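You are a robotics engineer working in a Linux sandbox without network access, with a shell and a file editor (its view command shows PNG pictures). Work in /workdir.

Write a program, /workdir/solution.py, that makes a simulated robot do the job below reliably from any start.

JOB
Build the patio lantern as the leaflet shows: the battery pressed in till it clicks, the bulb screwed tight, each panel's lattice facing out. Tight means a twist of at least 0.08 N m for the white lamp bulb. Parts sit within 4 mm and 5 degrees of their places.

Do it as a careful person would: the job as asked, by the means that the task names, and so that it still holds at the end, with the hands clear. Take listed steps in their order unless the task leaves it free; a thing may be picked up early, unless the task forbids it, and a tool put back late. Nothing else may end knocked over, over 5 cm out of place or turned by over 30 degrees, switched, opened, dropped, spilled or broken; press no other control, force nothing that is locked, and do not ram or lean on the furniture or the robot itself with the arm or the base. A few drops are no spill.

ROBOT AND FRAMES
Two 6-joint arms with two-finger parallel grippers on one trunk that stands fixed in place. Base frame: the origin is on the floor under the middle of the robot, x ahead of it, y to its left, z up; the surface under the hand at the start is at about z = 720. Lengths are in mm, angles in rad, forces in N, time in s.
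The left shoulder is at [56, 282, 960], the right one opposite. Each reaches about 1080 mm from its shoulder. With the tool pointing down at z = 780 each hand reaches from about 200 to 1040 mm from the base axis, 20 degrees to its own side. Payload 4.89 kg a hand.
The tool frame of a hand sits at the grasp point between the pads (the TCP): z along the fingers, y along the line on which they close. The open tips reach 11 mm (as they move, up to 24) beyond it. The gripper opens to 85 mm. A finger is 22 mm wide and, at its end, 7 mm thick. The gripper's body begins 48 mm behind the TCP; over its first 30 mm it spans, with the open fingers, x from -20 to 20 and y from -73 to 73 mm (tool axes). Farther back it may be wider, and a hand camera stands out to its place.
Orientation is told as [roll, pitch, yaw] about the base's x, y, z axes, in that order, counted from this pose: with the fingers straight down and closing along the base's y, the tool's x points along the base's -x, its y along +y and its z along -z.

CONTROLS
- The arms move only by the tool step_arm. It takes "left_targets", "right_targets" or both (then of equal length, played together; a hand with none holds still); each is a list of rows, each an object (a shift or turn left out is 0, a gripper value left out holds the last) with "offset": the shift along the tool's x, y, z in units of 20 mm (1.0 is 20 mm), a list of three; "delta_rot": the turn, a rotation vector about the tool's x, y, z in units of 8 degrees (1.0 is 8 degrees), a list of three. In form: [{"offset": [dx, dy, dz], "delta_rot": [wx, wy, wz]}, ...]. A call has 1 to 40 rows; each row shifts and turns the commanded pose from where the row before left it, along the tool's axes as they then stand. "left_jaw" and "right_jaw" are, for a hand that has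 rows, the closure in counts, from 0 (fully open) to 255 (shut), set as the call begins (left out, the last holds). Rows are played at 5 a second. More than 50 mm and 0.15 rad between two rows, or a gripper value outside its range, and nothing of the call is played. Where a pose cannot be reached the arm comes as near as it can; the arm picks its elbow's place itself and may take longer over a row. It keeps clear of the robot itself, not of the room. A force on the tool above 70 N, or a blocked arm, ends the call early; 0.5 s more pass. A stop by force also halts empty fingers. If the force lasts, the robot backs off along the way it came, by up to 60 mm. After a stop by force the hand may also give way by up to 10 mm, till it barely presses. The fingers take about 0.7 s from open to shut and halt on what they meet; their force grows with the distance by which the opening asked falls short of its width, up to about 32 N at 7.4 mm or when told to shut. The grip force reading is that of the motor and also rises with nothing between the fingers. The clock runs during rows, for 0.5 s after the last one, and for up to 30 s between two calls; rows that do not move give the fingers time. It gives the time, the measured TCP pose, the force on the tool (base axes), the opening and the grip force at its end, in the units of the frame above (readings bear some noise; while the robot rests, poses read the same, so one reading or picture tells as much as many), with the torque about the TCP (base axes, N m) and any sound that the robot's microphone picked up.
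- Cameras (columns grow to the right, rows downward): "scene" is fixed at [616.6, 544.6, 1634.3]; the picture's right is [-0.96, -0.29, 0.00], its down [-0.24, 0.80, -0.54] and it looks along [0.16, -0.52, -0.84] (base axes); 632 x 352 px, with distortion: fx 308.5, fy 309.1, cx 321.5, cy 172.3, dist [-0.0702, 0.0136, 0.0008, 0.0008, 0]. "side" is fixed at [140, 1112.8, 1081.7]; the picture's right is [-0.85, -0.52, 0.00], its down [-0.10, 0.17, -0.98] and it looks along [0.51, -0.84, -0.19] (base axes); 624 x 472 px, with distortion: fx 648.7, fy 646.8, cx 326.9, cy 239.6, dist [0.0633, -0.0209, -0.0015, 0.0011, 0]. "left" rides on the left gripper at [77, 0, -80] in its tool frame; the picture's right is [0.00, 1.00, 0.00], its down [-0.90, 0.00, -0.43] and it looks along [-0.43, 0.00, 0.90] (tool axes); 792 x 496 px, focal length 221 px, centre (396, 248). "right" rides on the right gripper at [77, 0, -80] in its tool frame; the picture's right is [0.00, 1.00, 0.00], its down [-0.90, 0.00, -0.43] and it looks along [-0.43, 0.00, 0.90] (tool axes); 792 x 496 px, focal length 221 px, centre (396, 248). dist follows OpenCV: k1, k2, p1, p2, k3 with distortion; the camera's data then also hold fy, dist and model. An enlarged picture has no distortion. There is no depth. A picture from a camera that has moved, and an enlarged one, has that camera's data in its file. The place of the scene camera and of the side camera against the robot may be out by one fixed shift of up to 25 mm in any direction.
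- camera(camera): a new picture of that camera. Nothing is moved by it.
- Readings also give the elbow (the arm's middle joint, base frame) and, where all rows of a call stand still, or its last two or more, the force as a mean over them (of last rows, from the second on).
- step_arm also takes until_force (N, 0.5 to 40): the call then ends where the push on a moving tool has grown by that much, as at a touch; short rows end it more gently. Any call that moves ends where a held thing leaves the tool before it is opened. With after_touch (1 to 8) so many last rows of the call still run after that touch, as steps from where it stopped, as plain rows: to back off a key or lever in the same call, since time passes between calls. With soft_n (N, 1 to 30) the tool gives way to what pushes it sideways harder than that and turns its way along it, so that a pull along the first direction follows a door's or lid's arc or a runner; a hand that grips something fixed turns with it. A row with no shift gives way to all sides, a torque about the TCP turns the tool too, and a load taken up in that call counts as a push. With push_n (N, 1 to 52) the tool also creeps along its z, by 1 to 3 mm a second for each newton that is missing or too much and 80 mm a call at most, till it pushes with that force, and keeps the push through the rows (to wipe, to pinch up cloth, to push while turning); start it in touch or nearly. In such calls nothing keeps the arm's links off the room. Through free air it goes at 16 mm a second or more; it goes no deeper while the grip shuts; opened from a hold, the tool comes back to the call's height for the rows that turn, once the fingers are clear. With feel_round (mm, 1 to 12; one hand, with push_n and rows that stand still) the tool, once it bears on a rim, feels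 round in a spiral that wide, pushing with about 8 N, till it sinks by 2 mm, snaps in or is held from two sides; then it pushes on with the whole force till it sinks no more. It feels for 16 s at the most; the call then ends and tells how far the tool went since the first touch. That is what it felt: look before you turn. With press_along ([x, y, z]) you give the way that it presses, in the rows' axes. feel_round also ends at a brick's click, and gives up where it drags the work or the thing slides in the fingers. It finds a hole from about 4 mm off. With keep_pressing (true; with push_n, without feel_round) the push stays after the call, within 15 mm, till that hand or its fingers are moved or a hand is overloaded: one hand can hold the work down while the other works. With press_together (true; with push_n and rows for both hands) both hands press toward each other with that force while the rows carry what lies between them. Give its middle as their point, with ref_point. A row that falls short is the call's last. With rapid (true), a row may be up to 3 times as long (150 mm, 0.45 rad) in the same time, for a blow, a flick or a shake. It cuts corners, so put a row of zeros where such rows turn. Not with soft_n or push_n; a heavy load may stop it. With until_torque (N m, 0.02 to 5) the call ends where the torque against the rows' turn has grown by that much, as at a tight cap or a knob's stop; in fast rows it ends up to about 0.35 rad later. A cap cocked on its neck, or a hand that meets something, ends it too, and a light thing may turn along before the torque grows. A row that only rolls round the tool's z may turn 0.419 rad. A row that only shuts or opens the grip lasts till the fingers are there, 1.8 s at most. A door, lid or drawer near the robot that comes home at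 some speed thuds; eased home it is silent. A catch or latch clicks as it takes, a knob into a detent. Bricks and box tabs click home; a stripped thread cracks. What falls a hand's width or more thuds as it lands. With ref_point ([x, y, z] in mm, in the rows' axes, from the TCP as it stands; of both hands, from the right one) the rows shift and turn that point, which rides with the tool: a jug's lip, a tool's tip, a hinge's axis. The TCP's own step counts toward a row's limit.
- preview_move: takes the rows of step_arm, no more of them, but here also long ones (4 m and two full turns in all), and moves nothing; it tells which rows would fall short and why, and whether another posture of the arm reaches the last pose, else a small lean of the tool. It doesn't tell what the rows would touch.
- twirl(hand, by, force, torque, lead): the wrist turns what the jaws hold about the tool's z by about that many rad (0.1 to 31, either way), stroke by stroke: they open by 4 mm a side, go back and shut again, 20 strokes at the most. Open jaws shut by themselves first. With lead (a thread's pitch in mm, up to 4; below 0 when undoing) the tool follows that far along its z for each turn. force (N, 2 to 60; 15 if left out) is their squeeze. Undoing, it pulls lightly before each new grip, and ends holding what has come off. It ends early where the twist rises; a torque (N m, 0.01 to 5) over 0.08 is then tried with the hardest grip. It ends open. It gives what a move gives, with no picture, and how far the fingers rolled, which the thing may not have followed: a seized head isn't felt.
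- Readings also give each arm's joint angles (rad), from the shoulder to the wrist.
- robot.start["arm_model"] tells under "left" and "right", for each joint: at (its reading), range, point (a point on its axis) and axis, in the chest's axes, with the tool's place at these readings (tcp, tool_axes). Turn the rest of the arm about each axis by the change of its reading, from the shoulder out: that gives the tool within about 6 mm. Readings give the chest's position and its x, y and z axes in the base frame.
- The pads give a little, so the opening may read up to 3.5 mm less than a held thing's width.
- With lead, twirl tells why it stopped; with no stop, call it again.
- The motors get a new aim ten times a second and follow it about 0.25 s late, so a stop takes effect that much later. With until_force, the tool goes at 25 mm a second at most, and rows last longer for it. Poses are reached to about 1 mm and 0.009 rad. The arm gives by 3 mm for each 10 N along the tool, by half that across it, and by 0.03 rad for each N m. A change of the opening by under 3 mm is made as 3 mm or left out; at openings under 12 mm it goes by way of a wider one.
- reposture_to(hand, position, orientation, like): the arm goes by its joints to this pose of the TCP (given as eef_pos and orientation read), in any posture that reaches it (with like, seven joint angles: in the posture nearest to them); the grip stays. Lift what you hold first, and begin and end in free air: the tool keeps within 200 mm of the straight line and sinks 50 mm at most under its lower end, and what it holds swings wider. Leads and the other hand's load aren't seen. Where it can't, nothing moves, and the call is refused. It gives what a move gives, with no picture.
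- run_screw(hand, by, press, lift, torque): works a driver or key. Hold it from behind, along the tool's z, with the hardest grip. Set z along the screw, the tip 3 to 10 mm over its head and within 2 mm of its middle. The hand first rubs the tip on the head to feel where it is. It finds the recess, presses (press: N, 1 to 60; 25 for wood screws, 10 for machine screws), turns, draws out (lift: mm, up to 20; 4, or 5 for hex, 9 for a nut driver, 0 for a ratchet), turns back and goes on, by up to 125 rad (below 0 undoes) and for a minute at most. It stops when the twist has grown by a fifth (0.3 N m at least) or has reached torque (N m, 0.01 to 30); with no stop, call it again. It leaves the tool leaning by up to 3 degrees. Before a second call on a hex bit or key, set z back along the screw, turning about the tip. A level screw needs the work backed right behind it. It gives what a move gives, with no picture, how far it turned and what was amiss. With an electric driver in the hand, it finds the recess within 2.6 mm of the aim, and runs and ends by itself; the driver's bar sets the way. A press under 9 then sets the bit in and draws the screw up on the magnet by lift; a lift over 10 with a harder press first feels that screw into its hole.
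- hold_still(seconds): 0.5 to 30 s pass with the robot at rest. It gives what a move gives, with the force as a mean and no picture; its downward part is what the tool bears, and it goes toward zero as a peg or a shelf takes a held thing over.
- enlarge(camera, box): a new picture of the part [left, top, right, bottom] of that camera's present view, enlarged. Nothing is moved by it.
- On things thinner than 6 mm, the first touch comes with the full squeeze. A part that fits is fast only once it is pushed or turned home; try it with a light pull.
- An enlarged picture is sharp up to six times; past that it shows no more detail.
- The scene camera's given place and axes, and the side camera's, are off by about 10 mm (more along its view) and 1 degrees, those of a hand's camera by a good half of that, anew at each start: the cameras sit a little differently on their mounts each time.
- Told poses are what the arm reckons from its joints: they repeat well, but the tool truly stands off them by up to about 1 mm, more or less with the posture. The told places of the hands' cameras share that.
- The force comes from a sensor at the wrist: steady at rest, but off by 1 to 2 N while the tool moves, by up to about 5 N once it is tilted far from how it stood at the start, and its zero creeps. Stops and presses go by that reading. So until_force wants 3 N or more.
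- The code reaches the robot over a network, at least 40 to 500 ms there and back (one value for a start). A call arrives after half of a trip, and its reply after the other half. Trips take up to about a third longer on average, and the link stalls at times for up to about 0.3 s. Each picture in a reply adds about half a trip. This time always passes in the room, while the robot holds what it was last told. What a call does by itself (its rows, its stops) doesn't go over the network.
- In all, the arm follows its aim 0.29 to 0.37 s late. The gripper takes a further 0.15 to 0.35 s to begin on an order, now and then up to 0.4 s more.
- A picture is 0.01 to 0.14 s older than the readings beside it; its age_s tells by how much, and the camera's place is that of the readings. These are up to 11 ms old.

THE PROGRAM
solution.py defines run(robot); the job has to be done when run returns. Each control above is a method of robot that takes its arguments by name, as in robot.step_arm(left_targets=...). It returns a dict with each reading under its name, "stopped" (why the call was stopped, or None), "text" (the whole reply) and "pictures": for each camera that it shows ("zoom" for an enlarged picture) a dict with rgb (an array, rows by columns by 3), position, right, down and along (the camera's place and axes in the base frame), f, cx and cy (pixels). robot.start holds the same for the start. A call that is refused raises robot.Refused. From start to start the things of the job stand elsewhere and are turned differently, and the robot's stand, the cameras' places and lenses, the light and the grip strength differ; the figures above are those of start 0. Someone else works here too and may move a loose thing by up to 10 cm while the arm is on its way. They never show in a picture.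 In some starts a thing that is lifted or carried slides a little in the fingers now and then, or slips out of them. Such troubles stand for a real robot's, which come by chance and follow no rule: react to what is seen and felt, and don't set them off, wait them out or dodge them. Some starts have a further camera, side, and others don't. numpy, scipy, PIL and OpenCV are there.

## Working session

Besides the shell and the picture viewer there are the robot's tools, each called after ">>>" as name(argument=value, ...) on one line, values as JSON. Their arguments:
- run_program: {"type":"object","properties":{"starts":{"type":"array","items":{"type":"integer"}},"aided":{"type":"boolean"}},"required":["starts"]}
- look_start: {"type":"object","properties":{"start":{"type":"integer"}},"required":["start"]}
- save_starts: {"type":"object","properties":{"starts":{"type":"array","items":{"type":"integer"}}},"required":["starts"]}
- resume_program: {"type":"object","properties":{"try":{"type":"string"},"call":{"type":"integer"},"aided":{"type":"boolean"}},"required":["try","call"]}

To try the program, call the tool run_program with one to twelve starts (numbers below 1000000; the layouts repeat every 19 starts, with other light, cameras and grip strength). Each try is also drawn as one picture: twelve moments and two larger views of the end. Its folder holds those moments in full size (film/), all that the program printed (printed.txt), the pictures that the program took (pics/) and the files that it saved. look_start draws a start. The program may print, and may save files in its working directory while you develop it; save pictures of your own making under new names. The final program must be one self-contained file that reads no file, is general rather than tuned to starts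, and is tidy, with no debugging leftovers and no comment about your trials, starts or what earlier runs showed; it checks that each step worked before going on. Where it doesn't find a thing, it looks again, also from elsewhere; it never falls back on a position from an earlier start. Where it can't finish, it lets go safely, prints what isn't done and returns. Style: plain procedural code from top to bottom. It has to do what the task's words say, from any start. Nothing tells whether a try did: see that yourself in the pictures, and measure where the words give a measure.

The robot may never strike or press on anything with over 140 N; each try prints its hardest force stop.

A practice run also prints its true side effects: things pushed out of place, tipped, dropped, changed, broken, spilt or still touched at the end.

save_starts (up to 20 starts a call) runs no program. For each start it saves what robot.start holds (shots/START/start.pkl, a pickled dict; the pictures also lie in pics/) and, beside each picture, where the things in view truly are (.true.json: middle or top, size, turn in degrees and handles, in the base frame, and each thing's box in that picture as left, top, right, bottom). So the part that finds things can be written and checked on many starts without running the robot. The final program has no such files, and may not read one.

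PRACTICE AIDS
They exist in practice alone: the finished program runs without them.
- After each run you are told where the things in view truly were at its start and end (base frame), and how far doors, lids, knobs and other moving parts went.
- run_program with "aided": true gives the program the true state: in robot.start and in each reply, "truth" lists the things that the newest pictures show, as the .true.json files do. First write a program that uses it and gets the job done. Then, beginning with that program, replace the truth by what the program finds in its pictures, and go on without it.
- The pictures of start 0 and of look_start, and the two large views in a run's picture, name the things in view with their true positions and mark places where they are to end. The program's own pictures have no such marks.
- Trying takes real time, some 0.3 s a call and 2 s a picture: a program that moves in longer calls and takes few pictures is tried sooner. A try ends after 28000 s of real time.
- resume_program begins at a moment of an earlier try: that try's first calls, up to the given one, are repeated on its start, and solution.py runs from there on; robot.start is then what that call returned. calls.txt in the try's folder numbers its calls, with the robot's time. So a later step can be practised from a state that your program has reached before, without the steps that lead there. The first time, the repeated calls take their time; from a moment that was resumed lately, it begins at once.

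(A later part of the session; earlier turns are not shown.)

```bash
cd /workdir && cat src/p3b_looking.py
```

```text
# ---------------------------------------------------------------- finding things

# The ways a thing can rest on the table, each with the turn about the vertical that leaves it looking alike.
RESTING = {
    'base': [(frame(), 90)],
    'roof': [(frame(), 90)],
    'leaflet': [(frame(y=30), 360)],
    'post holder': [(frame(), 180)],
    'panel holder': [(frame(), 180)],
    'battery': [(frame((0, 18, 11), x=90), 180), (frame(), 180), (frame((-18, 0, 30), y=90), 180)],
    'bulb': [(frame((0, 37, 18), x=90), 180), (frame(), 5)],
    'post': [(frame((0, 78, 10), x=90), 180), (frame(), 90)],
    'panel': [(frame((0, 69.5, 2.15), x=90), 180)],
}
# Place, yaw and lean from which the left hand looks over the table; the right one's are mirrored.
LOOKOUTS = [((620, 200, 1230), 0, 8), ((850, 200, 1060), 0, 10), ((730, 420, 1120), -75, 5), ((520, 220, 1080), 0, 10)]
FAIR = 0.6


def colours_at(view, points):
    column, row = np.clip(pixels(view, points), 0, np.array(view.rgb.shape[1::-1]) - 1).astype(int).T
    return view.rgb[row, column]


def tints(cell, view, points):
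    """How much redder, brighter and bluer than the table the picture is at these points."""
    red, green, blue = np.log((colours_at(view, points) + 8) / (cell.wood[view.hand] + 8)).T
    return red - green, green, blue - green


def table_seen(cell, view):
    """Notes the table's colour in a wide view and returns the points of its largest patch."""
    spots = grid(np.arange(560, 900, 15.0), np.arange(-500, 500, 15.0), [TABLE])
    cell.wood[view.hand] = np.median(colours_at(view, spots[in_picture(view, spots)]), 0)
    xs, ys = np.arange(330, 1300, 10.0), np.arange(-800, 800, 10.0)
    spots = grid(xs, ys, [TABLE])
    redder, brighter, bluer = tints(cell, view, spots)
    wooden = in_picture(view, spots) & (abs(redder) < 0.1) & (brighter > -0.6) & (bluer < 0.1)
    wooden = cv2.morphologyEx(wooden.reshape(len(xs), -1).astype(np.uint8), cv2.MORPH_OPEN, np.ones((3, 3)))
    _, labels, sizes, _ = cv2.connectedComponentsWithStats(wooden)
    return spots[labels.ravel() == 1 + np.argmax(sizes[1:, cv2.CC_STAT_AREA]), :2]


def inside_table(cell, points):
    """How far each point lies inside the table's edge."""
    return np.array([cv2.pointPolygonTest(cell.table, (float(x), float(y)), True) for x, y in points[:, :2]])


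def likely_spots(cell, view, thing, height):
    """Free places on the table where the colour at that height could be the thing's."""
    step = 4.0 if thing.kind in ('battery', 'bulb', 'post') else 8.0
    (x0, y0), (x1, y1) = cell.table.min(0), cell.table.max(0)
    spots = grid(np.arange(x0, x1, step), np.arange(y0, y1, step), [TABLE + height])
    spots = spots[in_picture(view, spots)]
    redder, brighter, bluer = tints(cell, view, spots)
    spots = spots[{'battery': redder < -0.15, 'bulb': (brighter > 0) & (bluer > 0.04), 'post': brighter < -0.25}.get(
        thing.kind, np.ones(len(spots), bool))]
    spots = spots[gaps(spots, [other for other in cell.things if other.on != 'lost']) > 8] - (0, 0, height)
    return spots[inside_table(cell, spots) > 0]


def candidates(cell, view, thing):
    """The poses on the table in which a thing's edges best suit a view, each after its merit."""
    found = []
    for attitude, period in RESTING[thing.kind]:
        relocate(cell, thing, attitude)
        edges = np.vstack([edges_of(part, np.array([0, 0, 2000.0])) for part in [thing] + riders(cell, thing)])
        edges = edges[(edges[:, 2] > 1) | (thing.kind == 'leaflet')]
        spots = likely_spots(cell, view, thing, 0 if thing.kind == 'leaflet' else middle_of(thing)[2])
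        turns = [frame(z=yaw) for yaw in (steps(15, 2.5) if thing.kind == 'leaflet' else range(0, period, 5))]
        if len(spots):
            merits = scores(view, edges, turns, spots, 3) / len(edges)
            for _ in range(6):
                i, j = np.unravel_index(np.argmax(merits), merits.shape)
                found.append((merits[i, j], shifted(turns[i] @ attitude, spots[j])))
                merits[:, norm(spots - spots[j], axis=1) < 20] = -1
    return sorted(found, key=lambda entry: -entry[0])[:6]


def close_up(cell, hand, things, margin=15):
    parts = things + [rider for thing in things for rider in riders(cell, thing)]
    return picture_of(cell, hand, np.vstack([placed(part.pose, outline(part.kind)) for part in parts]), margin)


def fit_resting(cell, view, thing, reach):
    """Fits a thing that rests within so many mm of its noted pose, and tells how well."""
    turns = [frame(z=yaw) for yaw in steps(6, 1.5)]
    nudge(cell, [view], thing, frame(middle_of(thing)), turns, grid(steps(reach, 1.5), steps(reach, 1.5), [0]))
    doubt = (3, 3, 0.3, 0.05, 0.05, 3) if view.hand in cell.calibrated else (8, 8, 8, 1.5, 1.5, 3)
    return refine(cell, [view], [(thing, frame(middle_of(thing)), doubt)])[0]


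def turned_round(thing, angle):
    """A thing's pose turned about the vertical through its middle."""
    return frame(middle_of(thing), z=angle) @ frame(-middle_of(thing)) @ thing.pose


def best_of(cell, view, thing, poses, reach):
    """Fits a thing from each of these poses, keeps the best fit and tells how good it is."""
    fits = []
    for pose in poses:
        relocate(cell, thing, pose)
        fits.append((fit_resting(cell, view, thing, reach), thing.pose))
    merit, pose = max(fits, key=lambda fit: fit[0])
    relocate(cell, thing, pose)
    return merit


def right_way_round(cell, view, thing):
    turns = {'base': QUARTERS, 'bulb': (0, 180), 'panel holder': (0, 180)}.get(thing.kind, (0,))
    return best_of(cell, view, thing, [turned_round(thing, turn) for turn in turns], 9)


def face_shown(cell, view, thing, across, heights):
    """Which broad side of a thing is turned to a view, and a grid of points on it; None if seen too flat."""
    eye = placed(inv(thing.pose), view.pose[None, :3, 3])[0] - SOLIDS[thing.kind][0][0]
    if abs(eye[1]) < 0.25 * norm(eye):
        return 0, None
    side = np.sign(eye[1])
    return side, placed(thing.pose, grid(across, [side * SOLIDS[thing.kind][0][1][1]], heights))


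def lattice_vote(cell, view, panel):
    """1 if a view shows the lattice on the side where it is noted, -1 if on the other, else 0."""
    side, points = face_shown(cell, view, panel, steps(40, 2), np.arange(30, 130, 2.0))
    if side:
        points = points[in_picture(view, points) & unhidden(cell, view.pose[:3, 3], points)]
        if len(points) > 250:
            return -side if np.percentile(tints(cell, view, points)[1], 25) < -0.45 else side
    return 0


def read_label(cell, view, battery):
    """Notes the battery's top on the side of its large lettering."""
    heights = np.r_[np.arange(5, 12), np.arange(25, 32)]
    side, points = face_shown(cell, view, battery, steps(24, 0.5), heights)
    if side:
        rows = colours_at(view, points)[:, 0].reshape(-1, len(heights))
        lower, upper = cv2.GaussianBlur(rows, (1, 0), 0, sigmaY=1.5).std(0).reshape(2, -1).mean(1)
        if lower > 1.2 * upper:
            battery.pose = battery.pose @ frame((0, 0, 36), y=180)


def search(cell, views, thing):
    """Looks for a lost thing all over the table, and takes a close-up to bear it out."""
    found = [(view, *entry) for view in views for entry in candidates(cell, view, thing)]
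    thing.on, ranked = None, []
    for view, merit, pose in found:
        relocate(cell, thing, pose)
        ranked.append((merit + right_way_round(cell, view, thing), view.hand, thing.pose))
    for _, hand, pose in sorted(ranked, key=lambda entry: -entry[0])[:2]:
        relocate(cell, thing, pose)
        view = close_up(cell, hand, [thing], 20)
        if right_way_round(cell, view, thing) > FAIR:
            if thing.kind == 'battery':
                read_label(cell, view, thing)
            for panel in [thing] + riders(cell, thing):
                if panel.kind == 'panel' and sum(lattice_vote(cell, seen, panel) for seen in views + [view]) < 0:
                    panel.pose = panel.pose @ frame(z=180)
            return
    lose(cell, thing)


def lose(cell, thing):
    thing.on = 'lost'
    relocate(cell, thing, frame())


def man_lookout(cell, lookout):
    (x, y, z), yaw, lean = lookout
    for hand, side in SIDE.items():
        travel(cell, hand, pointing((x, y * side, z), yaw * side, lean))


def find(cell, things, hands=tuple(SIDE)):
    """Looks over the table from one lookout after the other till all these things are found."""
    for lookout in LOOKOUTS:
        man_lookout(cell, lookout)
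        views = [picture_of(cell, hand, grid((480, 1000), np.array([-180, 560]) * SIDE[hand], (TABLE, TABLE + 160)))
                 for hand in hands]
        for thing in things:
            if thing.on == 'lost':
                search(cell, views, thing)
        missing = [thing.kind for thing in things if thing.on == 'lost']
        if not missing:
            return
    raise Setback(f'the {" and the ".join(missing)} cannot be seen anywhere')


def vantage(cell, hand, point, yaw, lean, height):
    """The pose of that turn and height from which a hand best sees a point, or None."""
    camera = pointing((0, 0, height), yaw, lean) @ MOUNT
    sight = camera[:3, :3] @ (0, -0.25, 1)
    ideal = pointing(point - camera[:3, 3] - sight * (point[2] - camera[2, 3]) / sight[2] + (0, 0, height), yaw, lean)
    shifts = np.array(sorted(grid(steps(160, 20), steps(160, 20), [0]), key=norm))
    tools = shifted(np.tile(ideal, (len(shifts), 1, 1)), shifts)
    fine = reachable(hand, tools, 0.15) & (room(cell, hand, tools, 85) > 30)
    return tools[np.argmax(fine)] if fine.any() else None


def solve_mount(sightings, base_pose):
    """The camera's mounting error and the base's pose that explain some sightings, and the worst miss in mm.

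    A sighting is the camera's told pose and the base's pose as seen from the camera.
    """
    points = np.array(corners_of(78, 78, 30))
    start = frame((*base_pose[:2, 3], TABLE), z=heading(base_pose))
    doubt = np.r_[5, 5, 5, np.radians([0.7] * 3), 30, 30, 0.3, np.radians([0.02, 0.02, 5])]

    def misses(unknown):
        error, pose = screw(unknown[:6] * doubt[:6]), start @ screw(unknown[6:] * doubt[6:])
        seen = np.array([placed(sighting, points) for _, sighting in sightings])
        expected = np.array([placed(inv(told @ error) @ pose, points) for told, _ in sightings])
        return expected[..., :2] / expected[..., 2:] * seen[..., 2:] - seen[..., :2]

    def residuals(unknown):
        shifts = misses(unknown).mean(1, keepdims=True)
        return np.r_[((misses(unknown) - shifts) / 0.12).ravel(), (shifts / 0.5).ravel(), unknown]

    unknown = least_squares(residuals, np.zeros(12)).x
    return screw(unknown[:6] * doubt[:6]), start @ screw(unknown[6:] * doubt[6:]), abs(misses(unknown)).max()


def calibrate(cell, hand):
    """Works out how a hand's camera really sits, by looking at the base from all round."""
    base, sightings = the(cell, 'base'), []
    lose(cell, base)
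    find(cell, [base], [hand])
    take_hand(cell, hand)
    for yaw, lean, height in ((0, 20, 1100), (-65, 0, 960), (-130, 10, 990), (0, -10, 960), (65, 10, 960), (130, -10, 1020)):
        tool = vantage(cell, hand, middle_of(base), yaw * SIDE[hand], lean, height)
        if tool is None:
            continue
        travel(cell, hand, tool)
        view, before = close_up(cell, hand, [base], 25), base.pose
        if fit_resting(cell, view, base, 18) < FAIR:
            base.pose = before
            continue
        sightings.append((view.pose @ inv(cell.mount_error[hand]), inv(view.pose) @ base.pose))
        error, base.pose, worst = solve_mount(sightings, base.pose)
        if worst > 2.5:
            raise Setback('the base did not keep still')
        cell.mount_error[hand] = error
    if len(sightings) < 4:
        raise Setback(f'the {hand} camera did not get a good look at the base')
    cell.calibrated.add(hand)


def survey(cell):
    """Finds the table and everything on it."""
    if cell.table is None:
        man_lookout(cell, LOOKOUTS[0])
        views = [view_from(cell, hand, cell.robot.camera(camera=hand)['pictures'][hand]) for hand in SIDE]
        cell.table = cv2.convexHull(np.vstack([table_seen(cell, view) for view in views]).astype(np.float32))[:, 0]
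    for hand in SIDE:
        if hand not in cell.calibrated:
            calibrate(cell, hand)
    lost = [thing for thing in cell.things if thing.on == 'lost']
    if lost:
        find(cell, lost)


def look_at(cell, hand, thing):
    """Fits a resting thing anew from where the hand is; what is not there any more counts as lost."""
    missing = thing.on or thing
    view = close_up(cell, hand, [missing], 20)
    if fit_resting(cell, view, missing, 12) > FAIR:
        if thing is missing or refine(cell, [view], [(thing, thing.pose, (1, 1, 0.3, 1, 1, 3))])[0] > FAIR:
            return
        missing = thing
    lose(cell, missing)
    raise Setback(f'the {missing.kind} is not where it was')


def look_with_both(cell, hand, thing, host, pivot, doubt, rises):
    """Fits a part, and the thing that it goes into, to both hands' pictures; tells how well for each."""
    things = [thing] + ([host] if host else [])
    views = [close_up(cell, either, things) for either in (hand, OTHER[hand])]
    if host:
        nudge(cell, views[:1], host, frame(host.pose[:3, 3]), [frame()], grid(steps(3, 1), steps(3, 1), [0]))
    nudge(cell, views, thing, frame(pivot[:3, 3]), [frame()], grid(steps(3, 1), steps(3, 1), rises), 1.0)
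    return refine(cell, views, [(thing, pivot, doubt)] + ([(host, host.pose, (1.5, 1.5, 0.5, 0.05, 0.05, 0.7))] if host else []))


def look_at_load(cell, hand, thing, host=None):
    """Measures how a part sits in the fingers, and where that is against the thing it goes into."""
    tool, before = tool_pose(cell, hand), thing.pose
    merits = look_with_both(cell, hand, thing, host, tool, (2, 0.8, 2, 0.6, 2.5, 1), np.arange(-14, 8))
    if merits[0] < 0.45:
        thing.pose = before
        raise Setback(f'the {thing.kind} is not seen well in the fingers')
    thing.grip = inv(thing.pose) @ tool
    if host and merits[1] < 0.45:
        lose(cell, host)
        raise Setback(f'the {host.kind} is not where it was')
```

```bash
cd /workdir && cat src/p4_steps.py
```

```text
# ---------------------------------------------------------------- taking and leaving things

def make_grip(pose, width, cost, spare=24):
    """A tool pose in the thing's frame, the thing's width there and the opening to come with."""
    return SimpleNamespace(pose=pose, width=width, cost=cost, opening=min(width + spare, 84))


def by_the_tips(at, yaw, lean, width):
    """The tool pose whose finger tips, shut on that width, reach down to a point."""
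    return pointing(np.add(at, (0, 0, 11 * abs(np.sin(np.radians(lean))))), yaw, lean) @ frame((0, 0, -tip_reach(width)))


def top_grips(kind):
    """Ways to take an upright thing from above."""
    if kind == 'base':
        return [make_grip(by_the_tips((0, 12, 30.5), yaw, lean, 40), 40, abs(lean), 18)
                for yaw in range(0, 360, 15) for lean in (0, 8, 16, 24)]
    height, width, yaws, leans = {
        'battery': (44, 22, (0, 180), (0, 10, -10)),
        'bulb': (59, 36, range(0, 360, 30), (0,)),
        'post': (146, 20, QUARTERS, (0, 10, -10, 20, -20, 30, -30)),
        'panel': (134, 4.3, (0, 180), (0, 8, -8, 16, -16, 24, -24)),
        'roof': (58, 24, QUARTERS, (0, 10, -10, 20, -20))}[kind]
    return [make_grip(pointing((0, 0, height), yaw, lean), width, abs(lean)) for yaw in yaws for lean in leans]


def side_grips(thing, leans, turns):
    """Ways to take a lying thing; without a turn, a positive lean points the fingers toward its foot."""
    at, half = middle_of(thing), SOLIDS[thing.kind][0][1]
    at[2] = max(TABLE + 2.5, at[2] - 15)
    grips = []
    for turn in turns:
        yaw = np.degrees(np.arctan2(thing.pose[1, 2], thing.pose[0, 2])) + 180 + turn
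        width = 2 * half[np.argmax(abs(frame(z=yaw)[:3, 1] @ thing.pose[:3, :3]))]
        grips += [make_grip(inv(thing.pose) @ by_the_tips(at, yaw, lean, width), width, abs(lean - leans[0]) + 40 * (width > 65))
                  for lean in leans if width < 76]
    return grips


def lifted(thing, tool, by):
    """The tool's pose drawn back the way that the thing comes off its place."""
    return shifted(tool, by * (thing.pose[:3, 2] if upright(thing) else np.array([0, 0, 1.0])))


def strain(hand, tools):
    """A cost that grows with a stretched arm, a far rolled wrist and a reach across to the other side."""
    joints = joints_for(hand, tools)
    across = np.maximum(-SIDE[hand] * tools[:, 1, 3], 0)
    return 60 * np.maximum(0.55 - joints[:, 2], 0) + 1.5 * joints[:, 5] ** 2 + 0.08 * across


def access(cell, hand, thing, tools, opening):
    """The room that the open hand has at each of these grips and on the way down to it."""
    above = lifted(thing, tools, 50)
    gap = np.minimum(*(room(cell, hand, poses, opening, (thing,), other_arm=False) for poses in (tools, above)))
    return np.where(reachable(hand, tools) & reachable(hand, above), gap, -100)


def landings(cell, hand, thing, grip, goal):
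    """The cost of each of a goal's poses for a thing held like this; infinite where it cannot be done."""
    tools = goal.poses @ grip.pose
    ignore = (thing, goal.on)
    fine = room(cell, hand, tools, grip.opening, ignore, other_arm=False) > 6
    fine &= reachable(hand, tools) & reachable(hand, raised(tools, goal.hover + 10))
    return np.where(fine, goal.costs + strain(hand, raised(tools, goal.hover)), np.inf)


def plan_move(cell, thing, grips, goal):
    """The hand and grip with which a thing is best taken to a goal, or None."""
    choices = []
    for hand in SIDE:
        for grip in grips:
            gap = access(cell, hand, thing, thing.pose @ grip.pose[None], grip.opening)[0]
            if gap > 4:
                above = lifted(thing, thing.pose @ grip.pose, 50)
                costs = landings(cell, hand, thing, grip, goal) + grip.cost + strain(hand, above[None])
                costs += max(20 - gap, 0) + 4 * (hand != cell.hand)
                choices += [(costs[i], hand, grip, above, goal.poses[i]) for i in np.argsort(costs)[:3] if costs[i] < np.inf]
    for _, hand, grip, above, target in sorted(choices, key=lambda choice: choice[0])[:30]:
        end = raised(target @ grip.pose, goal.hover)
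        if route(cell, hand, above, end, grip.width, load_of(thing.kind, grip.pose), (thing,), False):
            return hand, grip
    return None


def reach_for(cell, hand, thing, grip):
    """Brings the open hand over a thing, looking till the thing is seen to lie right under it."""
    take_hand(cell, hand)
    travel(cell, hand, lifted(thing, thing.pose @ grip.pose, 50), grip.opening)
    for _ in range(3):
        expected = thing.pose
        look_at(cell, hand, thing)
        go(cell, hand, lifted(thing, thing.pose @ grip.pose, 35))
        if apart(expected, thing.pose)[0] < 2:
            return
    raise Setback(f'the {thing.kind} does not keep still')


def close_on(cell, hand, thing, grip):
    set_jaws(cell, hand, 0)
    if abs(opening_of(cell, hand) - grip.width + 0.5) > 2.5:
        raise Setback(f'the fingers missed the {thing.kind}')
    thing.on, thing.width, thing.grip = hand, opening_of(cell, hand), inv(thing.pose) @ tool_pose(cell, hand)


def pick_up(cell, hand, thing, grip):
    reach_for(cell, hand, thing, grip)
    glide(cell, hand, thing.pose @ grip.pose, 5, until_force=8)
    if apart(tool_pose(cell, hand), thing.pose @ grip.pose)[0] > 3:
        raise Setback(f'the fingers met something on the way to the {thing.kind}')
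    close_on(cell, hand, thing, grip)
    go(cell, hand, lifted(thing, cell.aim[hand], 50), 10)


def carry(cell, hand, thing, goal):
    """Takes a held thing to just above the best of a goal's poses and returns that one's index."""
    grip = make_grip(thing.grip, opening_of(cell, hand), 0)
    costs = landings(cell, hand, thing, grip, goal)
    for i in np.argsort(costs)[:8]:
        end = raised(goal.poses[i] @ thing.grip, goal.hover)
        if np.isfinite(costs[i]) and route(cell, hand, tool_pose(cell, hand), end, grip.width, load_of(thing.kind, thing.grip)):
            travel(cell, hand, end)
            return i
    raise Setback(f'there is no clear way for the {thing.kind}')


def let_go(cell, hand, on=None):
    """Opens the hand and draws it up clear of what it held."""
    thing = held_by(cell, hand)
    if thing:
        thing.on = on
    set_jaws(cell, hand, min(opening_of(cell, hand) + 22, 85))
    go(cell, hand, raised(tool_pose(cell, hand), 45), 12)


def free_spots(cell, thing, radius):
    """Places on the table with room for a thing of that radius, and what speaks against each."""
    x, y = np.meshgrid(np.arange(460, 900, 30.0), np.arange(-540, 541, 30.0))
    spots = np.c_[x.ravel(), y.ravel(), np.full(x.size, TABLE + 5)]
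    others = [other for other in cell.things if other is not thing and other.on not in ('lost', *SIDE)]
    gap = gaps(spots, others + cell.reserved) - radius
    edge = inside_table(cell, spots) - radius
    costs = 0.25 * np.maximum(100 - gap, 0) + 0.25 * np.maximum(60 - edge, 0) + 0.02 * norm(spots - thing.pose[:3, 3], axis=1)
    costs += 0.05 * np.maximum(norm(spots[:, :2] - (0, 0), axis=1) - 700, 0)
    order = [i for i in np.argsort(costs) if gap[i] > 25 and edge[i] > 15][:120]
    return spots[order] - (0, 0, 5), costs[order]


def footprint(thing):
    return {'roof': 118, 'post': 80, 'panel': 88}.get(thing.kind, 38)


def table_goal(cell, thing, attitude, radius):
    """The free places on the table for a thing in that attitude, turned any way."""
    spots, costs = free_spots(cell, thing, radius)
    turns = np.array([frame(z=yaw) @ attitude for yaw in range(0, 360, 30)])
    poses = shifted(np.tile(turns, (len(spots), 1, 1)), np.repeat(spots, len(turns), 0))
    return SimpleNamespace(poses=poses, costs=np.repeat(costs, len(turns)), hover=25, on=None)


def attitude_of(thing):
    """A thing's pose as it rests, counted from the point on the table under its middle."""
    middle = middle_of(thing)
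    return shifted(thing.pose, (-middle[0], -middle[1], -TABLE))


def set_down(cell, hand, thing, goal):
    target = goal.poses[carry(cell, hand, thing, goal)]
    look_at_load(cell, hand, thing)
    go(cell, hand, raised(target, 8) @ thing.grip, 6)
    if glide(cell, hand, raised(target, -15) @ thing.grip, 1.5, until_force=4):
        raise Setback(f'the {thing.kind} did not meet the table')
    rested = shifted(target, (*(thing.pose[:2, 3] - target[:2, 3]), 0))
    let_go(cell, hand)
    relocate(cell, thing, rested)
    look_at(cell, hand, thing)


def transfer(cell, thing, grips, goal):
    """Moves a thing to a place on the table, and tells whether there was a way to do it."""
    plan = plan_move(cell, thing, grips, goal) if len(goal.poses) else None
    if plan:
        hand, grip = plan
        pick_up(cell, hand, thing, grip)
        set_down(cell, hand, thing, goal)
    return bool(plan)


def stand_up(cell, thing):
    """Stands a lying thing on its foot, fetching it first where the hand has no room to lean."""
    for _ in range(2):
        grips = side_grips(thing, (30, 22), (0,))
        if transfer(cell, thing, grips, table_goal(cell, thing, frame(), 35)):
            break
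        goal = table_goal(cell, thing, attitude_of(thing), 45)
        tools = goal.poses @ grips[0].pose
        fine = [(access(cell, hand, thing, tools, grips[0].opening) > 15) & reachable(hand, tools, 0.2) for hand in SIDE]
        goal.costs = np.where(np.any(fine, 0), goal.costs, np.inf)
        if not transfer(cell, thing, side_grips(thing, (0, 12, -12, 24, -24, -36, -48), QUARTERS), goal):
            break
    if not upright(thing):
        raise Setback(f'the {thing.kind} could not be stood up')


# ---------------------------------------------------------------- the base

def workable(cell, site, spare):
    """Whether the hands get at every seat of a base that stands at this pose."""
    for kind in ('panel', 'post', 'roof', 'bulb', 'battery'):
        grips = np.array([grip.pose for grip in top_grips(kind) if grip.cost <= 20])
        seats = site @ np.array(SEATS[kind])[:, None] @ np.array([frame(z=turn) for turn in TURNS[kind]])
        tools = seats[:, :, None] @ grips
        sources = [thing for thing in all_of(cell, kind) if thing.on is not None]
        fine = np.zeros((len(seats), max(len(sources), 1)), bool)
        for hand in SIDE:
            ends = [reachable(hand, raised(tools, rise).reshape(-1, 4, 4), spare) for rise in (0, DEPTH[kind] + 22)]
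            places = (ends[0] & ends[1]).reshape(tools.shape[:3]).any(1)
            picks = np.array([reachable(hand, lifted(thing, thing.pose @ grips, 50), 0.02) for thing in sources]
                             or [np.ones(len(grips), bool)])
            fine |= (places[:, None] & picks).any(-1)
        if not fine.all():
            return False
    return True


def fixtures(cell):
    return [thing for thing in cell.things if thing.kind in ('post holder', 'panel holder', 'leaflet')]


def well_placed(cell, site, spare, gap):
    """Whether a base at this pose stands on the table, with that much room round it and every seat in reach."""
    rim = placed(site, outline('base'))
    return gaps(rim, fixtures(cell)).min() > gap and workable(cell, site, spare) and inside_table(cell, rim).min() > gap - 28


def choose_site(cell, base):
    """The nearest good pose to which the base can be slid."""
    fixed, rim = fixtures(cell), outline('base')[:64]
    ranked = []
    for dx in np.arange(-300, 61, 15.0):
        for dy in np.arange(-180, 181, 15.0):
            for turn in (0, 12, -12, 24, -24):
                site = shifted(base.pose @ frame(z=turn), (dx, dy, 0))
                crowding = gaps(placed(site, rim), [the(cell, 'roof')]).min() < 25
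                ranked.append((np.hypot(dx, dy) + 2 * abs(turn) + 60 * crowding, site))
    for _, site in sorted(ranked, key=lambda entry: entry[0]):
        if not well_placed(cell, site, 0.14, 42):
            continue
        if gaps(placed(line(base.pose, site, 15), rim), fixed).min() > min(8, gaps(placed(base.pose, rim), fixed).min() - 2):
            return site
    raise Setback('there is no place for the base from which the lantern can be built')


def drag_base(cell, base, site):
    """Slides the base over the table by its lamp holder."""
    way = line(base.pose, site, 15)
    choices = []
    for hand in SIDE:
        for grip in top_grips('base'):
            tools = np.vstack([way @ grip.pose, raised(way[[0, -1]] @ grip.pose, 50)])
            if reachable(hand, tools).all() and np.ptp(joints_for(hand, tools)[:, 5]) < 3:
                gap = room(cell, hand, tools, grip.opening, (base,), other_arm=False).min()
                pull = abs(tools[0, :3, 1] @ (site - base.pose)[:3, 3]) / max(apart(site, base.pose)[0], 1)
                if gap > 8:
                    choices.append((grip.cost + strain(hand, tools).max() + max(25 - gap, 0) - 5 * pull, hand, grip))
    if not choices:
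        raise Setback('the base cannot be taken hold of')
    _, hand, grip = min(choices, key=lambda choice: choice[0])
    reach_for(cell, hand, base, grip)
    go(cell, hand, raised(base.pose @ grip.pose, 8), 8)
    glide(cell, hand, raised(base.pose @ grip.pose, -8), 2, until_force=5)
    if abs(tool_pose(cell, hand)[2, 3] - (base.pose @ grip.pose)[2, 3] + 3) > 4:
        raise Setback('the fingers met something on the way to the base')
    go(cell, hand, base.pose @ grip.pose, 4)
    close_on(cell, hand, base, grip)
    glide(cell, hand, raised(site @ base.grip, 1), 10)
    let_go(cell, hand)
    relocate(cell, base, frame((*base.pose[:2, 3], TABLE), z=heading(base.pose)))
    look_at(cell, hand, base)
    if not well_placed(cell, base.pose, 0.06, 28):
        raise Setback('the base did not come along all the way')


def place_base(cell):
    """Brings the base to where the lantern can be built, after clearing its way."""
    base = the(cell, 'base')
    site = choose_site(cell, base)
    way = line(base.pose, site, 30)
    cell.reserved = [SimpleNamespace(kind='base', pose=pose) for pose in way]
    for kind in ('roof', 'battery', 'bulb'):
        thing = the(cell, kind)
        if thing.on is None and gaps(placed(thing.pose, outline(kind)), cell.reserved[1:]).min() < min(
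                35, gaps(placed(thing.pose, outline(kind)), [base]).min() - 2):
            if not upright(thing):
                stand_up(cell, thing)
            elif not transfer(cell, thing, top_grips(kind), table_goal(cell, thing, attitude_of(thing), footprint(thing))):
                raise Setback(f'the {kind} cannot be moved out of the way')
    cell.reserved = []
    drag_base(cell, base, site)


# ---------------------------------------------------------------- fitting the parts

def seat_goal(cell, kind, host, seat):
    poses = np.array([host.pose @ seat @ frame(z=turn) for turn in TURNS[kind]])
    return SimpleNamespace(poses=poses, costs=np.zeros(len(poses)), hover=DEPTH[kind] + 22, on=host)


def line_up(cell, hand, thing, host, seat):
    """Holds a part square and close over its seat, going by the pictures."""
    for _ in range(5):
        look_at_load(cell, hand, thing, host)
        wanted = raised(host.pose @ seat, DEPTH[thing.kind] + 7)
        distance, angle = apart(thing.pose, wanted)
        if not glide(cell, hand, wanted @ inv(thing.pose) @ cell.aim[hand], 5, rest=1, until_force=5):
            go(cell, hand, raised(tool_pose(cell, hand), 15), 5)
        elif distance < 1.5 and angle < 0.8:
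            return
    raise Setback(f'the {thing.kind} could not be lined up')


def standing_proud(thing, host, seat):
    """How far a part still has to go down."""
    return thing.pose[2, 3] - (host.pose @ seat)[2, 3]


def lower_in(cell, hand, thing, host, seat):
    """Lowers a part into its seat, feeling round if it lands on the rim, and tells whether it went in."""
    entry, short = DEPTH[thing.kind], {'battery': 8, 'bulb': 6}.get(thing.kind, 1.5)
    glide(cell, hand, raised(cell.aim[hand], -min(18, entry + 7)), 2, until_force=4)
    if standing_proud(thing, host, seat) > entry - 3 and thing.kind != 'panel':
        play(cell, hand, [STILL] * 2, push_n=8, feel_round=4)
    if short < standing_proud(thing, host, seat) < entry - 3:
        glide(cell, hand, raised(cell.aim[hand], -3 - standing_proud(thing, host, seat)), 5, until_force=8)
    if standing_proud(thing, host, seat) > short:
        look_at_load(cell, hand, thing, host)
    proud = standing_proud(thing, host, seat)
    if proud < short + 1 or (thing.kind == 'panel' and proud < entry / 2):
        return True
    go(cell, hand, raised(tool_pose(cell, hand), entry + 10 - proud), 5)
    return False


def insert(cell, hand, thing, host, seat):
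    """Takes a held part to a seat and lowers it in; returns the seat turned as the part went in."""
    goal = seat_goal(cell, thing.kind, host, seat)
    if thing.kind == 'bulb':
        goal.costs = 30 * abs(joints_for(hand, goal.poses @ thing.grip)[:, 5] - 1.2 * SIDE[hand])
    seat = inv(host.pose) @ goal.poses[carry(cell, hand, thing, goal)]
    for _ in range(3):
        line_up(cell, hand, thing, host, seat)
        if lower_in(cell, hand, thing, host, seat):
            return seat
    raise Setback(f'the {thing.kind} does not go in')


def press_battery(cell, hand):
    for force in (22, 32, 42):
        play(cell, hand, [STILL] * 4, push_n=force)
        if 'heard' in cell.reading['text']:
            return
    raise Setback('the battery did not click')


def screw_bulb(cell, hand):
    play(cell, hand, [{'delta_rot': [0, 0, 1.5]}] * 10, push_n=6, until_torque=0.15)
    held_by(cell, hand).on = None
    for _ in range(3):
        reply = take_reading(cell, cell.robot.twirl(hand=hand, by=25, lead=1.75, torque=0.15))
        rebase(cell, hand)
        if 'rose to the torque' in reply['text']:
            return
    raise Setback('the bulb did not come tight')


def confirm(cell, hand, thing, seat):
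    """Sees that a part which was let go sits in its seat."""
    base = the(cell, 'base')
    thing.pose = base.pose @ seat
    merit = look_with_both(cell, hand, thing, base, thing.pose, (1, 1, 2, 1, 1, 1.5), np.arange(-2, 16))[0]
    distance, angle = apart(thing.pose, base.pose @ seat)
    if merit < 0.45 or distance > 2.5 or angle > 3:
        if merit < 0.45:
            lose(cell, thing)
        raise Setback(f'the {thing.kind} does not sit right')
    thing.on, thing.pose = base, base.pose @ seat


def free_seats(cell, kind, host, seats):
    taken = [thing.pose for thing in riders(cell, host) if thing.kind == kind]
    return [seat for seat in seats if all(apart(host.pose @ seat, pose)[0] > 20 for pose in taken)]


def install(cell, kind):
    """Takes the next part of a kind from wherever it is and fits it, the far seats first."""
    base = the(cell, 'base')
    seat = max(free_seats(cell, kind, base, SEATS[kind]), key=lambda seat: (base.pose @ seat)[0, 3])
    thing = min((thing for thing in all_of(cell, kind) if thing.on is not base),
                key=lambda thing: (thing.on != cell.hand, thing.on is not None, abs(thing.pose[1, 3])))
    if thing.on != cell.hand or not upright(thing):
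        put_away(cell)
        if not upright(thing):
            stand_up(cell, thing)
        plan = plan_move(cell, thing, top_grips(kind), seat_goal(cell, kind, base, seat))
        if plan is None:
            raise Setback(f'no hand can take the {kind} to its seat')
        pick_up(cell, plan[0], thing, plan[1])
    hand = cell.hand
    seat = insert(cell, hand, thing, base, seat)
    if kind == 'battery':
        press_battery(cell, hand)
    elif kind == 'bulb':
        screw_bulb(cell, hand)
    let_go(cell, hand)
    confirm(cell, hand, thing, seat)


# ---------------------------------------------------------------- the job

def put_away(cell):
    """Empties the working hand: a post or panel goes back into its holder, anything else onto the table."""
    hand, thing = cell.hand, held_by(cell, cell.hand)
    if thing and thing.kind in STORED and upright(thing):
        holder = the(cell, thing.kind + ' holder')
        insert(cell, hand, thing, holder, free_seats(cell, thing.kind, holder, STORED[thing.kind])[0])
        let_go(cell, hand, holder)
    elif thing:
        attitude = frame() if upright(thing) else RESTING[thing.kind][0][0]
        set_down(cell, hand, thing, table_goal(cell, thing, attitude, footprint(thing)))


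def get_clear(cell):
    """Draws the working hand up out of whatever it was at."""
    hand = cell.hand
    rebase(cell, hand)
    if not held_by(cell, hand) and opening_of(cell, hand) < 60:
        set_jaws(cell, hand, opening_of(cell, hand) + 20)
    follow(cell, hand, thinned(ascent(hand, cell.aim[hand], cell.aim[hand][2, 3] + 30)), rest=1)


def undone(cell):
    """The parts that are not yet fitted, in the leaflet's order."""
    return [thing.kind for kind in SEATS for thing in all_of(cell, kind) if thing.on is not the(cell, 'base')]


def set_up(robot):
    cell = SimpleNamespace(robot=robot, reading=robot.start, things=[], reserved=[], hand='left', aim={}, table=None,
                           wood={}, calibrated=set(), mount_error={hand: np.eye(4) for hand in SIDE})
    for hand in SIDE:
        rebase(cell, hand)
    for kind in ('base', 'leaflet', 'panel holder', 'post holder', 'roof', 'battery', 'bulb'):
        add_thing(cell, kind, frame(), 'lost')
    for kind, slots in STORED.items():
        for slot in slots:
            add_thing(cell, kind, slot, the(cell, kind + ' holder'))
    return cell


def run(robot):
    cell = set_up(robot)
    setbacks = 0
    while undone(cell) and setbacks < 6:
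        try:
            if setbacks:
                get_clear(cell)
            survey(cell)
            if 'bulb' in undone(cell) and not well_placed(cell, the(cell, 'base').pose, 0.06, 28):
                put_away(cell)
                place_base(cell)
            install(cell, undone(cell)[0])
            setbacks = 0
        except Setback as trouble:
            print(f'Setback: {trouble}.')
            setbacks += 1
    for step in (get_clear, put_away, lambda cell: park(cell, 'left'), lambda cell: park(cell, 'right')):
        try:
            step(cell)
        except Setback as trouble:
            print(f'Setback: {trouble}.')
    print(f'Not fitted: {", ".join(undone(cell))}.' if undone(cell) else 'The lantern is built.')
```

```bash
cd /workdir && cat dev/log.py dev/vu.py dev/ov.py dev/tr.py dev/sub.py dev/mock.py; ls; ls runs 2>/dev/null | tail -30
```

```text
# ======== dev: logging wrapper
import pickle, traceback
np.set_printoptions(precision=1,suppress=True,linewidth=170)
NAMES={'base':'lantern base','battery':'green battery pack','bulb':'white lamp bulb','post':'grooved post','panel':'lattice panel','roof':'lantern roof','post holder':'post holder','panel holder':'panel holder','leaflet':'leaflet'}
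HALF={'base':23.5,'battery':18,'bulb':37,'post':78,'panel':69.5,'roof':28,'post holder':17,'panel holder':14}
_LOG=[]; _TXT=open('trace.txt','w'); _CELL=[None]
def _say(*a): print(*a,file=_TXT,flush=True)
class _Spy:
    def __init__(s,r): s.r=r; s.start=r.start; s.Refused=r.Refused; s.n=0
    def __getattr__(s,name):
        f=getattr(s.r,name)
        def g(**kw):
            r=f(**kw); s.n+=1; _keep(r)
            import inspect
            st='/'.join([x.function for x in inspect.stack(0)[1:12][::-1] if x.function not in('play','g','<lambda>','run','<module>','_run','_run_module_as_main','_run_code','install_next','follow')][-3:])
            ex=[l for l in r['text'].split('\n') if l and not l.startswith(('left_','right_','chest','time_s','left joints','right joints','truth'))]
            if 'time_s' in r and name not in('camera','enlarge'):
                h=kw.get('hand') or ('left' if 'left_targets' in kw else 'right')
                opts={k:v for k,v in kw.items() if 'targets' not in k}
                e=''
                c=_CELL[0]
                if c and r.get('truth'):
                    th=held_by(c,h)
                    if th:
                        T=frame(r[h+'_eef_pos'],*np.degrees(r[h+'_orientation']))@frame(y=180); P=T@inv(th.grip); m=(P@[0,0,HALF[th.kind],1])[:3]
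                        tt=sorted([t for t in r['truth'] if t['name']==NAMES[th.kind]],key=lambda t:norm(t['centre']-m))
                        if tt: e=f"HELD {th.kind} d={T[:3,:3].T@(tt[0]['centre']-m)} tilt={tt[0]['tilt']}/{np.degrees(np.arccos(min(P[2,2],1))):.0f}"
                _say(s.n,f"t={r['time_s']:.0f}",h[0],st,len(kw.get(h+'_targets',[])),opts or '',np.array(r[h+'_eef_pos']),'F',np.array(r[h+'_force']),'o',r[h+'_opening'],e,ex or '')
            else: _say(s.n,st,name,kw)
            return r
        return g
_run=run; _take=take_reading
def take_reading(cell,reply):
    _CELL[0]=cell; return _take(cell,reply)
_route=route; _NR=[0]
def _state(cell):
    import copy
    return copy.deepcopy(SimpleNamespace(**{k:({a:b for a,b in v.items() if a not in('pictures','arm_model','text')} if k=='reading' else v) for k,v in vars(cell).items() if k!='robot'}))
def route(cell,*a):
    r=_route(cell,*a)
    if r is None and _NR[0]<6 and len(a)<=5:
        _NR[0]+=1; pickle.dump((_state(cell),a),open(f'route{_NR[0]}.pkl','wb'))
    return r
_print=print
def print(*a,**k):
    _print(*a,**k)
    if 'file' not in k: _print('>>>',*a,file=_TXT,flush=True)
def run(robot):
    try: _run(_Spy(robot))
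    finally:
        if _LOG: pickle.dump(_LOG,open('log.pkl','wb'))

# perception logging: every picture with the state before it
_TRUTH={}; _SHOTS=[]
def _keep(r):
    for t in r.get('truth',[]):
        _TRUTH.setdefault(t['name'],[]); L=_TRUTH[t['name']]
        if t['name'] in ('grooved post','lattice panel'): L[:]=[x for x in L if norm(np.subtract(x['centre'],t['centre']))>12][-8:]+[t]
        else: L[:]=[t]
def _err(thing):
    L=_TRUTH.get(NAMES[thing.kind])
    if not L: return 'no truth'
    m=(thing.pose@[0,0,HALF.get(thing.kind,0),1])[:3]
    t=min(L,key=lambda t:norm(t['centre']-m)); c=np.array(t['centre'],float)
    if thing.kind=='leaflet': m=m+96*thing.pose[:3,0]*[1,1,0]/norm(thing.pose[:2,0])+[0,0,133]
    if t['tilt']>60: e=(np.degrees(np.arctan2(thing.pose[1,2],thing.pose[0,2]))-t['yaw']-(-90 if thing.kind=='battery' else 90)+180)%360-180
    else:
        per={'base':360,'panel':360,'bulb':1e-9,'battery':180}.get(thing.kind,90); e=(heading(thing.pose)-t['yaw']+per/2)%per-per/2
    return f"d={m-c} yaw={e:.1f} tilt={np.degrees(np.arccos(min(thing.pose[2,2],1))):.1f}/{t['tilt']}"
def report(cell):
    for h in SIDE: _say(h,'mount',cell.mount_error[h][:3,3],np.round(np.degrees(Rotation.from_matrix(cell.mount_error[h][:3,:3]).as_rotvec()),2).tolist())
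    for t in cell.things:
        if t.on is None or t.on=='lost': _say(' ',t.kind,t.on or _err(t))
        else: _say(' ',t.kind,_err(t))
if 'view_from' in globals():
    _view_from=view_from
    def view_from(cell,hand,picture):
        v=_view_from(cell,hand,picture); v.n=cell.robot.n
        pickle.dump((_state(cell),hand,picture,dict(_TRUTH)),open(f'v{v.n:04d}.pkl','wb'))
        return v
    _refine=refine
    def refine(cell,views,movers):
        r=_refine(cell,views,movers)
        import inspect
        if 'search' not in [x.function for x in inspect.stack(0)[1:8]]:
            for m,a in zip(movers,r): _say('      fit',[v.n for v in views],m[0].kind,f'{a:.2f}',_err(m[0]))
        return r
    _rwr=right_way_round
    def right_way_round(cell,view,thing):
        a=_rwr(cell,view,thing); _say('      cand',view.n,thing.kind,f'{a:.2f}',_err(thing)); return a
    _survey=survey
    def survey(cell):
        lost=any(t.on=='lost' for t in cell.things); _survey(cell)
        if lost: report(cell)
    _lv=lattice_vote
    def lattice_vote(cell,view,panel):
        r=_lv(cell,view,panel); _say('      vote',view.n,panel.number,r); return r
    _sm=solve_mount
    def solve_mount(*a):
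        r=_sm(*a); _say('      mount',r[0][:3,3],np.round(np.degrees(Rotation.from_matrix(r[0][:3,:3]).as_rotvec()),2).tolist(),f'worst {r[2]:.2f}'); return r
# offline vision helpers
import sys,pickle,glob,time,json,copy
from PIL import Image
exec(''.join(open(f'/workdir/src/{f}.py').read() for f in ('p1_model','p2_motion','p3_vision','p3b_looking')))
np.set_printoptions(precision=2,suppress=True,linewidth=170)
def overlay(cell,view,things,reach=.8):
    im=np.clip(view.rgb,0,255).astype(np.uint8).copy()
    for t in things:
        e=edges_seen(cell,view,t)
        if not len(e): continue
        _,m,sc=match_edges(view,e,reach)
        for q,mm,s in zip(pixels(view,e[:,:3]),m,sc): cv2.circle(im,(int((q[0]-.5)*8),int((q[1]-.5)*8)),9,(0,255,0) if abs(mm)<.4+.8*s else (255,0,0),-1,cv2.LINE_AA,3)
    return im
def show(ims,cols=2,scale=1.):
    sys.path.insert(0,'/workdir/dev'); from mont import mont; mont(ims,'/workdir/tmp/m.png',cols,scale)
NAMES={'base':'lantern base','battery':'green battery pack','bulb':'white lamp bulb','post':'grooved post','panel':'lattice panel','roof':'lantern roof','post holder':'post holder','panel holder':'panel holder','leaflet':'leaflet'}
def shot(run,n):
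    c,h,p,T=pickle.load(open(glob.glob(f'/workdir/runs/{run}')[0]+f'/v{n:04d}.pkl','rb')); v=view_from(c,h,p); v.n=n; v.truth=T
    return c,v
def soft(c,views,t):
    tot=n=0
    for v in views:
        e=edges_seen(c,v,t)
        if len(e):
            _,m,s=match_edges(v,e,1.2); tot+=np.nansum(np.exp(-.5*(m/(.15+.4*s))**2)); n+=len(e)
    return tot/max(n,1)
def tune(data,setm,p,step,fit,rounds=3):
    def f(p):
        setm(p); r=[]
        for c,vs,t in data:
            keep=[x.pose for x in c.things]; fit(c,vs,t); r.append(soft(c,vs,t))
            for x,P in zip(c.things,keep): x.pose=P
        return np.mean(r)
    best=f(p); print('start',best)
    for r in range(rounds):
        for k in step:
            for d in (1,-1):
                while True:
                    q=dict(p); q[k]+=d*step[k]/2**r; v=f(q)
                    if v>best+1e-4: best,p=v,q
                    else: break
        print(round(best,3),p)
    setm(p); return p
# overlay of the state as it was before each picture: ov.py cols run:n ...   (state taken from the last-listed + 1 if given as n@m)
exec(open('/workdir/dev/vu.py').read())
ims=[]
for a in sys.argv[2:]:
    run,n=a.split(':'); n,*m=n.split('@'); c,v=shot(run,int(n))
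    if m:
        c2,_=shot(run,int(m[0])); c.things=c2.things
    ims.append(overlay(c,v,[t for t in c.things if t.on is None or t.on in ('left','right')]))
show(ims,int(sys.argv[1]),1 if sys.argv[1]=='2' else .75)
# compact trace around setbacks: tr.py run before after
import sys,glob,re
L=[l.rstrip() for l in open(glob.glob(f'/workdir/runs/{sys.argv[1]}')[0]+'/trace.txt') if not l.startswith(('      cand','      vote','      mount','  post ','  panel d')) and 'picture_of enlarge' not in l]
L=[re.sub(r"\s+"," ",l)[:250] for l in L]
if sys.argv[2]=='t':
    a,b=map(float,sys.argv[3:5]); t=0
    for l in L:
        m=re.match(r'\d+ t=(\d+)',l); t=int(m[1]) if m else t
        if a<=t<=b: print(l)
else:
    b,a=int(sys.argv[2]),int(sys.argv[3]); last=-1
    ks=[i for i,l in enumerate(L) if 'Setback' in l]
    if len(sys.argv)>4: ks=[ks[int(k)] for k in sys.argv[4:]]
    for i in ks:
        if i-b>last+1: print('...')
        for j in range(max(i-b,last+1),min(i+a+1,len(L))): print(L[j]); last=j
def sub(p,*pairs):
    p='/workdir/src/'+p+'.py' if '/' not in p else p
    s=open(p).read()
    for a,b in zip(pairs[::2],pairs[1::2]):
        assert s.count(a)>=1,(p,a)
        s=s.replace(a,b)
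    open(p,'w').write(s)
def cut(p,start,end,new):
    p='/workdir/src/'+p+'.py'; s=open(p).read(); i=s.index(start); j=s.index(end,i) if end else len(s)
    open(p,'w').write(s[:i]+new+s[j:])
# kinematic mock for testing the planner on many layouts
import sys,json,glob,pickle,time,os
exec(''.join(open(f'/workdir/src/{f}.py').read() for f in ('p1_model','p2_motion','p4_steps')))
exec(open('/workdir/dev/aid.py').read())
np.set_printoptions(precision=1,suppress=True,linewidth=170)
def layout(s):
    th={}
    for f in sorted(glob.glob(f'/workdir/shots/{s}/pics/*.true.json')):
        for t in json.load(open(f))['things']: th[(t['name'],tuple(t['centre']))]=t
    return list(th.values())
class Mock:
    class Refused(Exception): pass
    def __init__(s,n):
        d=pickle.load(open(f'/workdir/shots/{n%19}/start.pkl','rb')); s.T={h:tool_pose(SimpleNamespace(reading=d),h) for h in SIDE}; s.o={h:85. for h in SIDE}; s.n=n; s.rows=0; s.start=s.reply(); s.width=0; s.q={h:joints_for(h,s.T[h][None])[0] for h in SIDE}
    def reply(s,text='',stopped=None):
        r=dict(text=text,stopped=stopped,time_s=s.rows/5)
        for h in SIDE:
            r[h+'_eef_pos']=s.T[h][:3,3].copy(); r[h+'_orientation']=Rotation.from_matrix((s.T[h]@frame(y=180))[:3,:3]).as_euler('xyz'); r[h+'_opening']=s.o[h]; r[h+'_force']=np.zeros(3)
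        return r
    def step_arm(s,**k):
        h='left' if 'left_targets' in k else 'right'
        if h+'_jaw' in k: s.o[h]=s.width if k[h+'_jaw']==255 else 85*(1-k[h+'_jaw']/255)
        for r in k[h+'_targets']:
            d=np.r_[np.array(r.get('offset',[0,0,0]))*20.,np.array(r.get('delta_rot',[0,0,0]))*np.radians(8)]
            assert norm(d[:3])<=50 and (norm(d[3:])<=.15 or not d[:5].any()),d
            T=s.T[h]@screw(d); q=joints_for(h,T[None])[0]; s.rows+=1
            if not reachable(h,T[None],-.05)[0] or abs(q-s.q[h]).max()>1: print('   MOCK out of reach',q); return s.reply('out of reach')
            s.T[h]=T; s.q[h]=q
            if 'until_force' in k:
                th=held_by(s.cell,h)
                if th:
                    P=T@inv(th.grip); low=placed(P,outline(th.kind))[:,2].min(); b=the(s.cell,'base')
                    floor=TABLE+SEATS[th.kind][0][2,3]+{'battery':5,'bulb':5}.get(th.kind,0) if norm(P[:2,3]-b.pose[:2,3])<100 else TABLE
                else:
                    low=T[2,3]-tip_reach(s.o[h])*-T[2,2]-11*abs(T[2,0]); floor=750 if norm(T[:2,3]-the(s.cell,'base').pose[:2,3])<40 else TABLE
                if low<floor and d[:3]@T[2,:3]<0: s.T[h]=raised(T,floor-low); return s.reply('force','force')
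        if k.get('push_n',0)>20: s.T[h]=raised(s.T[h],-5)
        return s.reply('heard: snap' if k.get('push_n',0)>20 else '')
    def twirl(s,**k): return s.reply('rose to the torque')
    def hold_still(s,**k): return s.reply()
def truths(cell,cams): return layout(cell.robot.n%19)
_survey=survey
def survey(cell):
    cell.robot.cell=cell
    if cell.things: return
    _survey(cell); n=cell.robot.n
    if n>=19:
        g=np.random.default_rng(n); wall=the(cell,'leaflet').pose[0,3]-20
        for kind in ('base','roof','battery','bulb','post holder','panel holder')*2:
            t=the(cell,kind); old=t.pose
            for _ in range(40):
                m=placed(old,np.array([SOLIDS[kind][0][0]],float))[0]*[1,1,0]; k=25 if 'holder' in kind else 35 if kind=='base' else 60
                P=frame(m+np.r_[g.uniform(-k,k,2),0],z=g.uniform(-8,8) if 'holder' in kind else g.uniform(0,360))@frame(-m)@old; pts=placed(P,outline(kind))
                if gaps(pts,[o for o in cell.things if o is not t and o.on is None and o.kind!='leaflet']).min()>30 and pts[:,0].max()<wall and pts[:,0].min()>cell.table[0,0]+5 and abs(pts[:,1]).max()<545: relocate(cell,t,P); break
def look_at(*a,**k): pass
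def look_at_load(*a,**k): pass
def refind(*a): return True
def get_ready(cell): survey(cell)
def inspect_fit(*a,**k): pass
_close=close_on
def close_on(cell,hand,thing,grip): cell.robot.width=grip.width; OPS.append(f'{hand[0]}:{thing.kind[:3]}{grip.cost:.0f}'); _close(cell,hand,thing,grip)
if os.path.exists('/workdir/dev/mock_extra.py'): exec(open('/workdir/dev/mock_extra.py').read())
def trial(n):
    global OPS; OPS=[]
    t=time.time(); m=Mock(n); run(m); c=m.cell; b=the(c,'base')
    ok=len(riders(c,b))==11
    if not ok or VERB: print(n,'OK' if ok else 'FAIL',b.pose[:2,3],f'{time.time()-t:.0f}s rows={m.rows}',' '.join(OPS),flush=True)
    return m,ok
VERB=True
if __name__=='__main__':
    a,b=int(sys.argv[1]),int(sys.argv[2]); VERB=len(sys.argv)>3
    print('ok',sum(trial(n)[1] for n in range(a,b)),'of',b-a)
build.sh
dev
pics
runs
shots
solution.py
src
start0
tmp
005_start14
006_start7
007_start14
008_start0
008_start1
008_start10
008_start2
008_start3
008_start4
008_start5
008_start6
008_start8
008_start9
009_start0
010_start0
011_start0
012_start1
012_start10
012_start2
012_start3
012_start4
012_start5
012_start6
012_start7
012_start8
012_start9
013_start0
013_start5
014_start0
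014_start7
```

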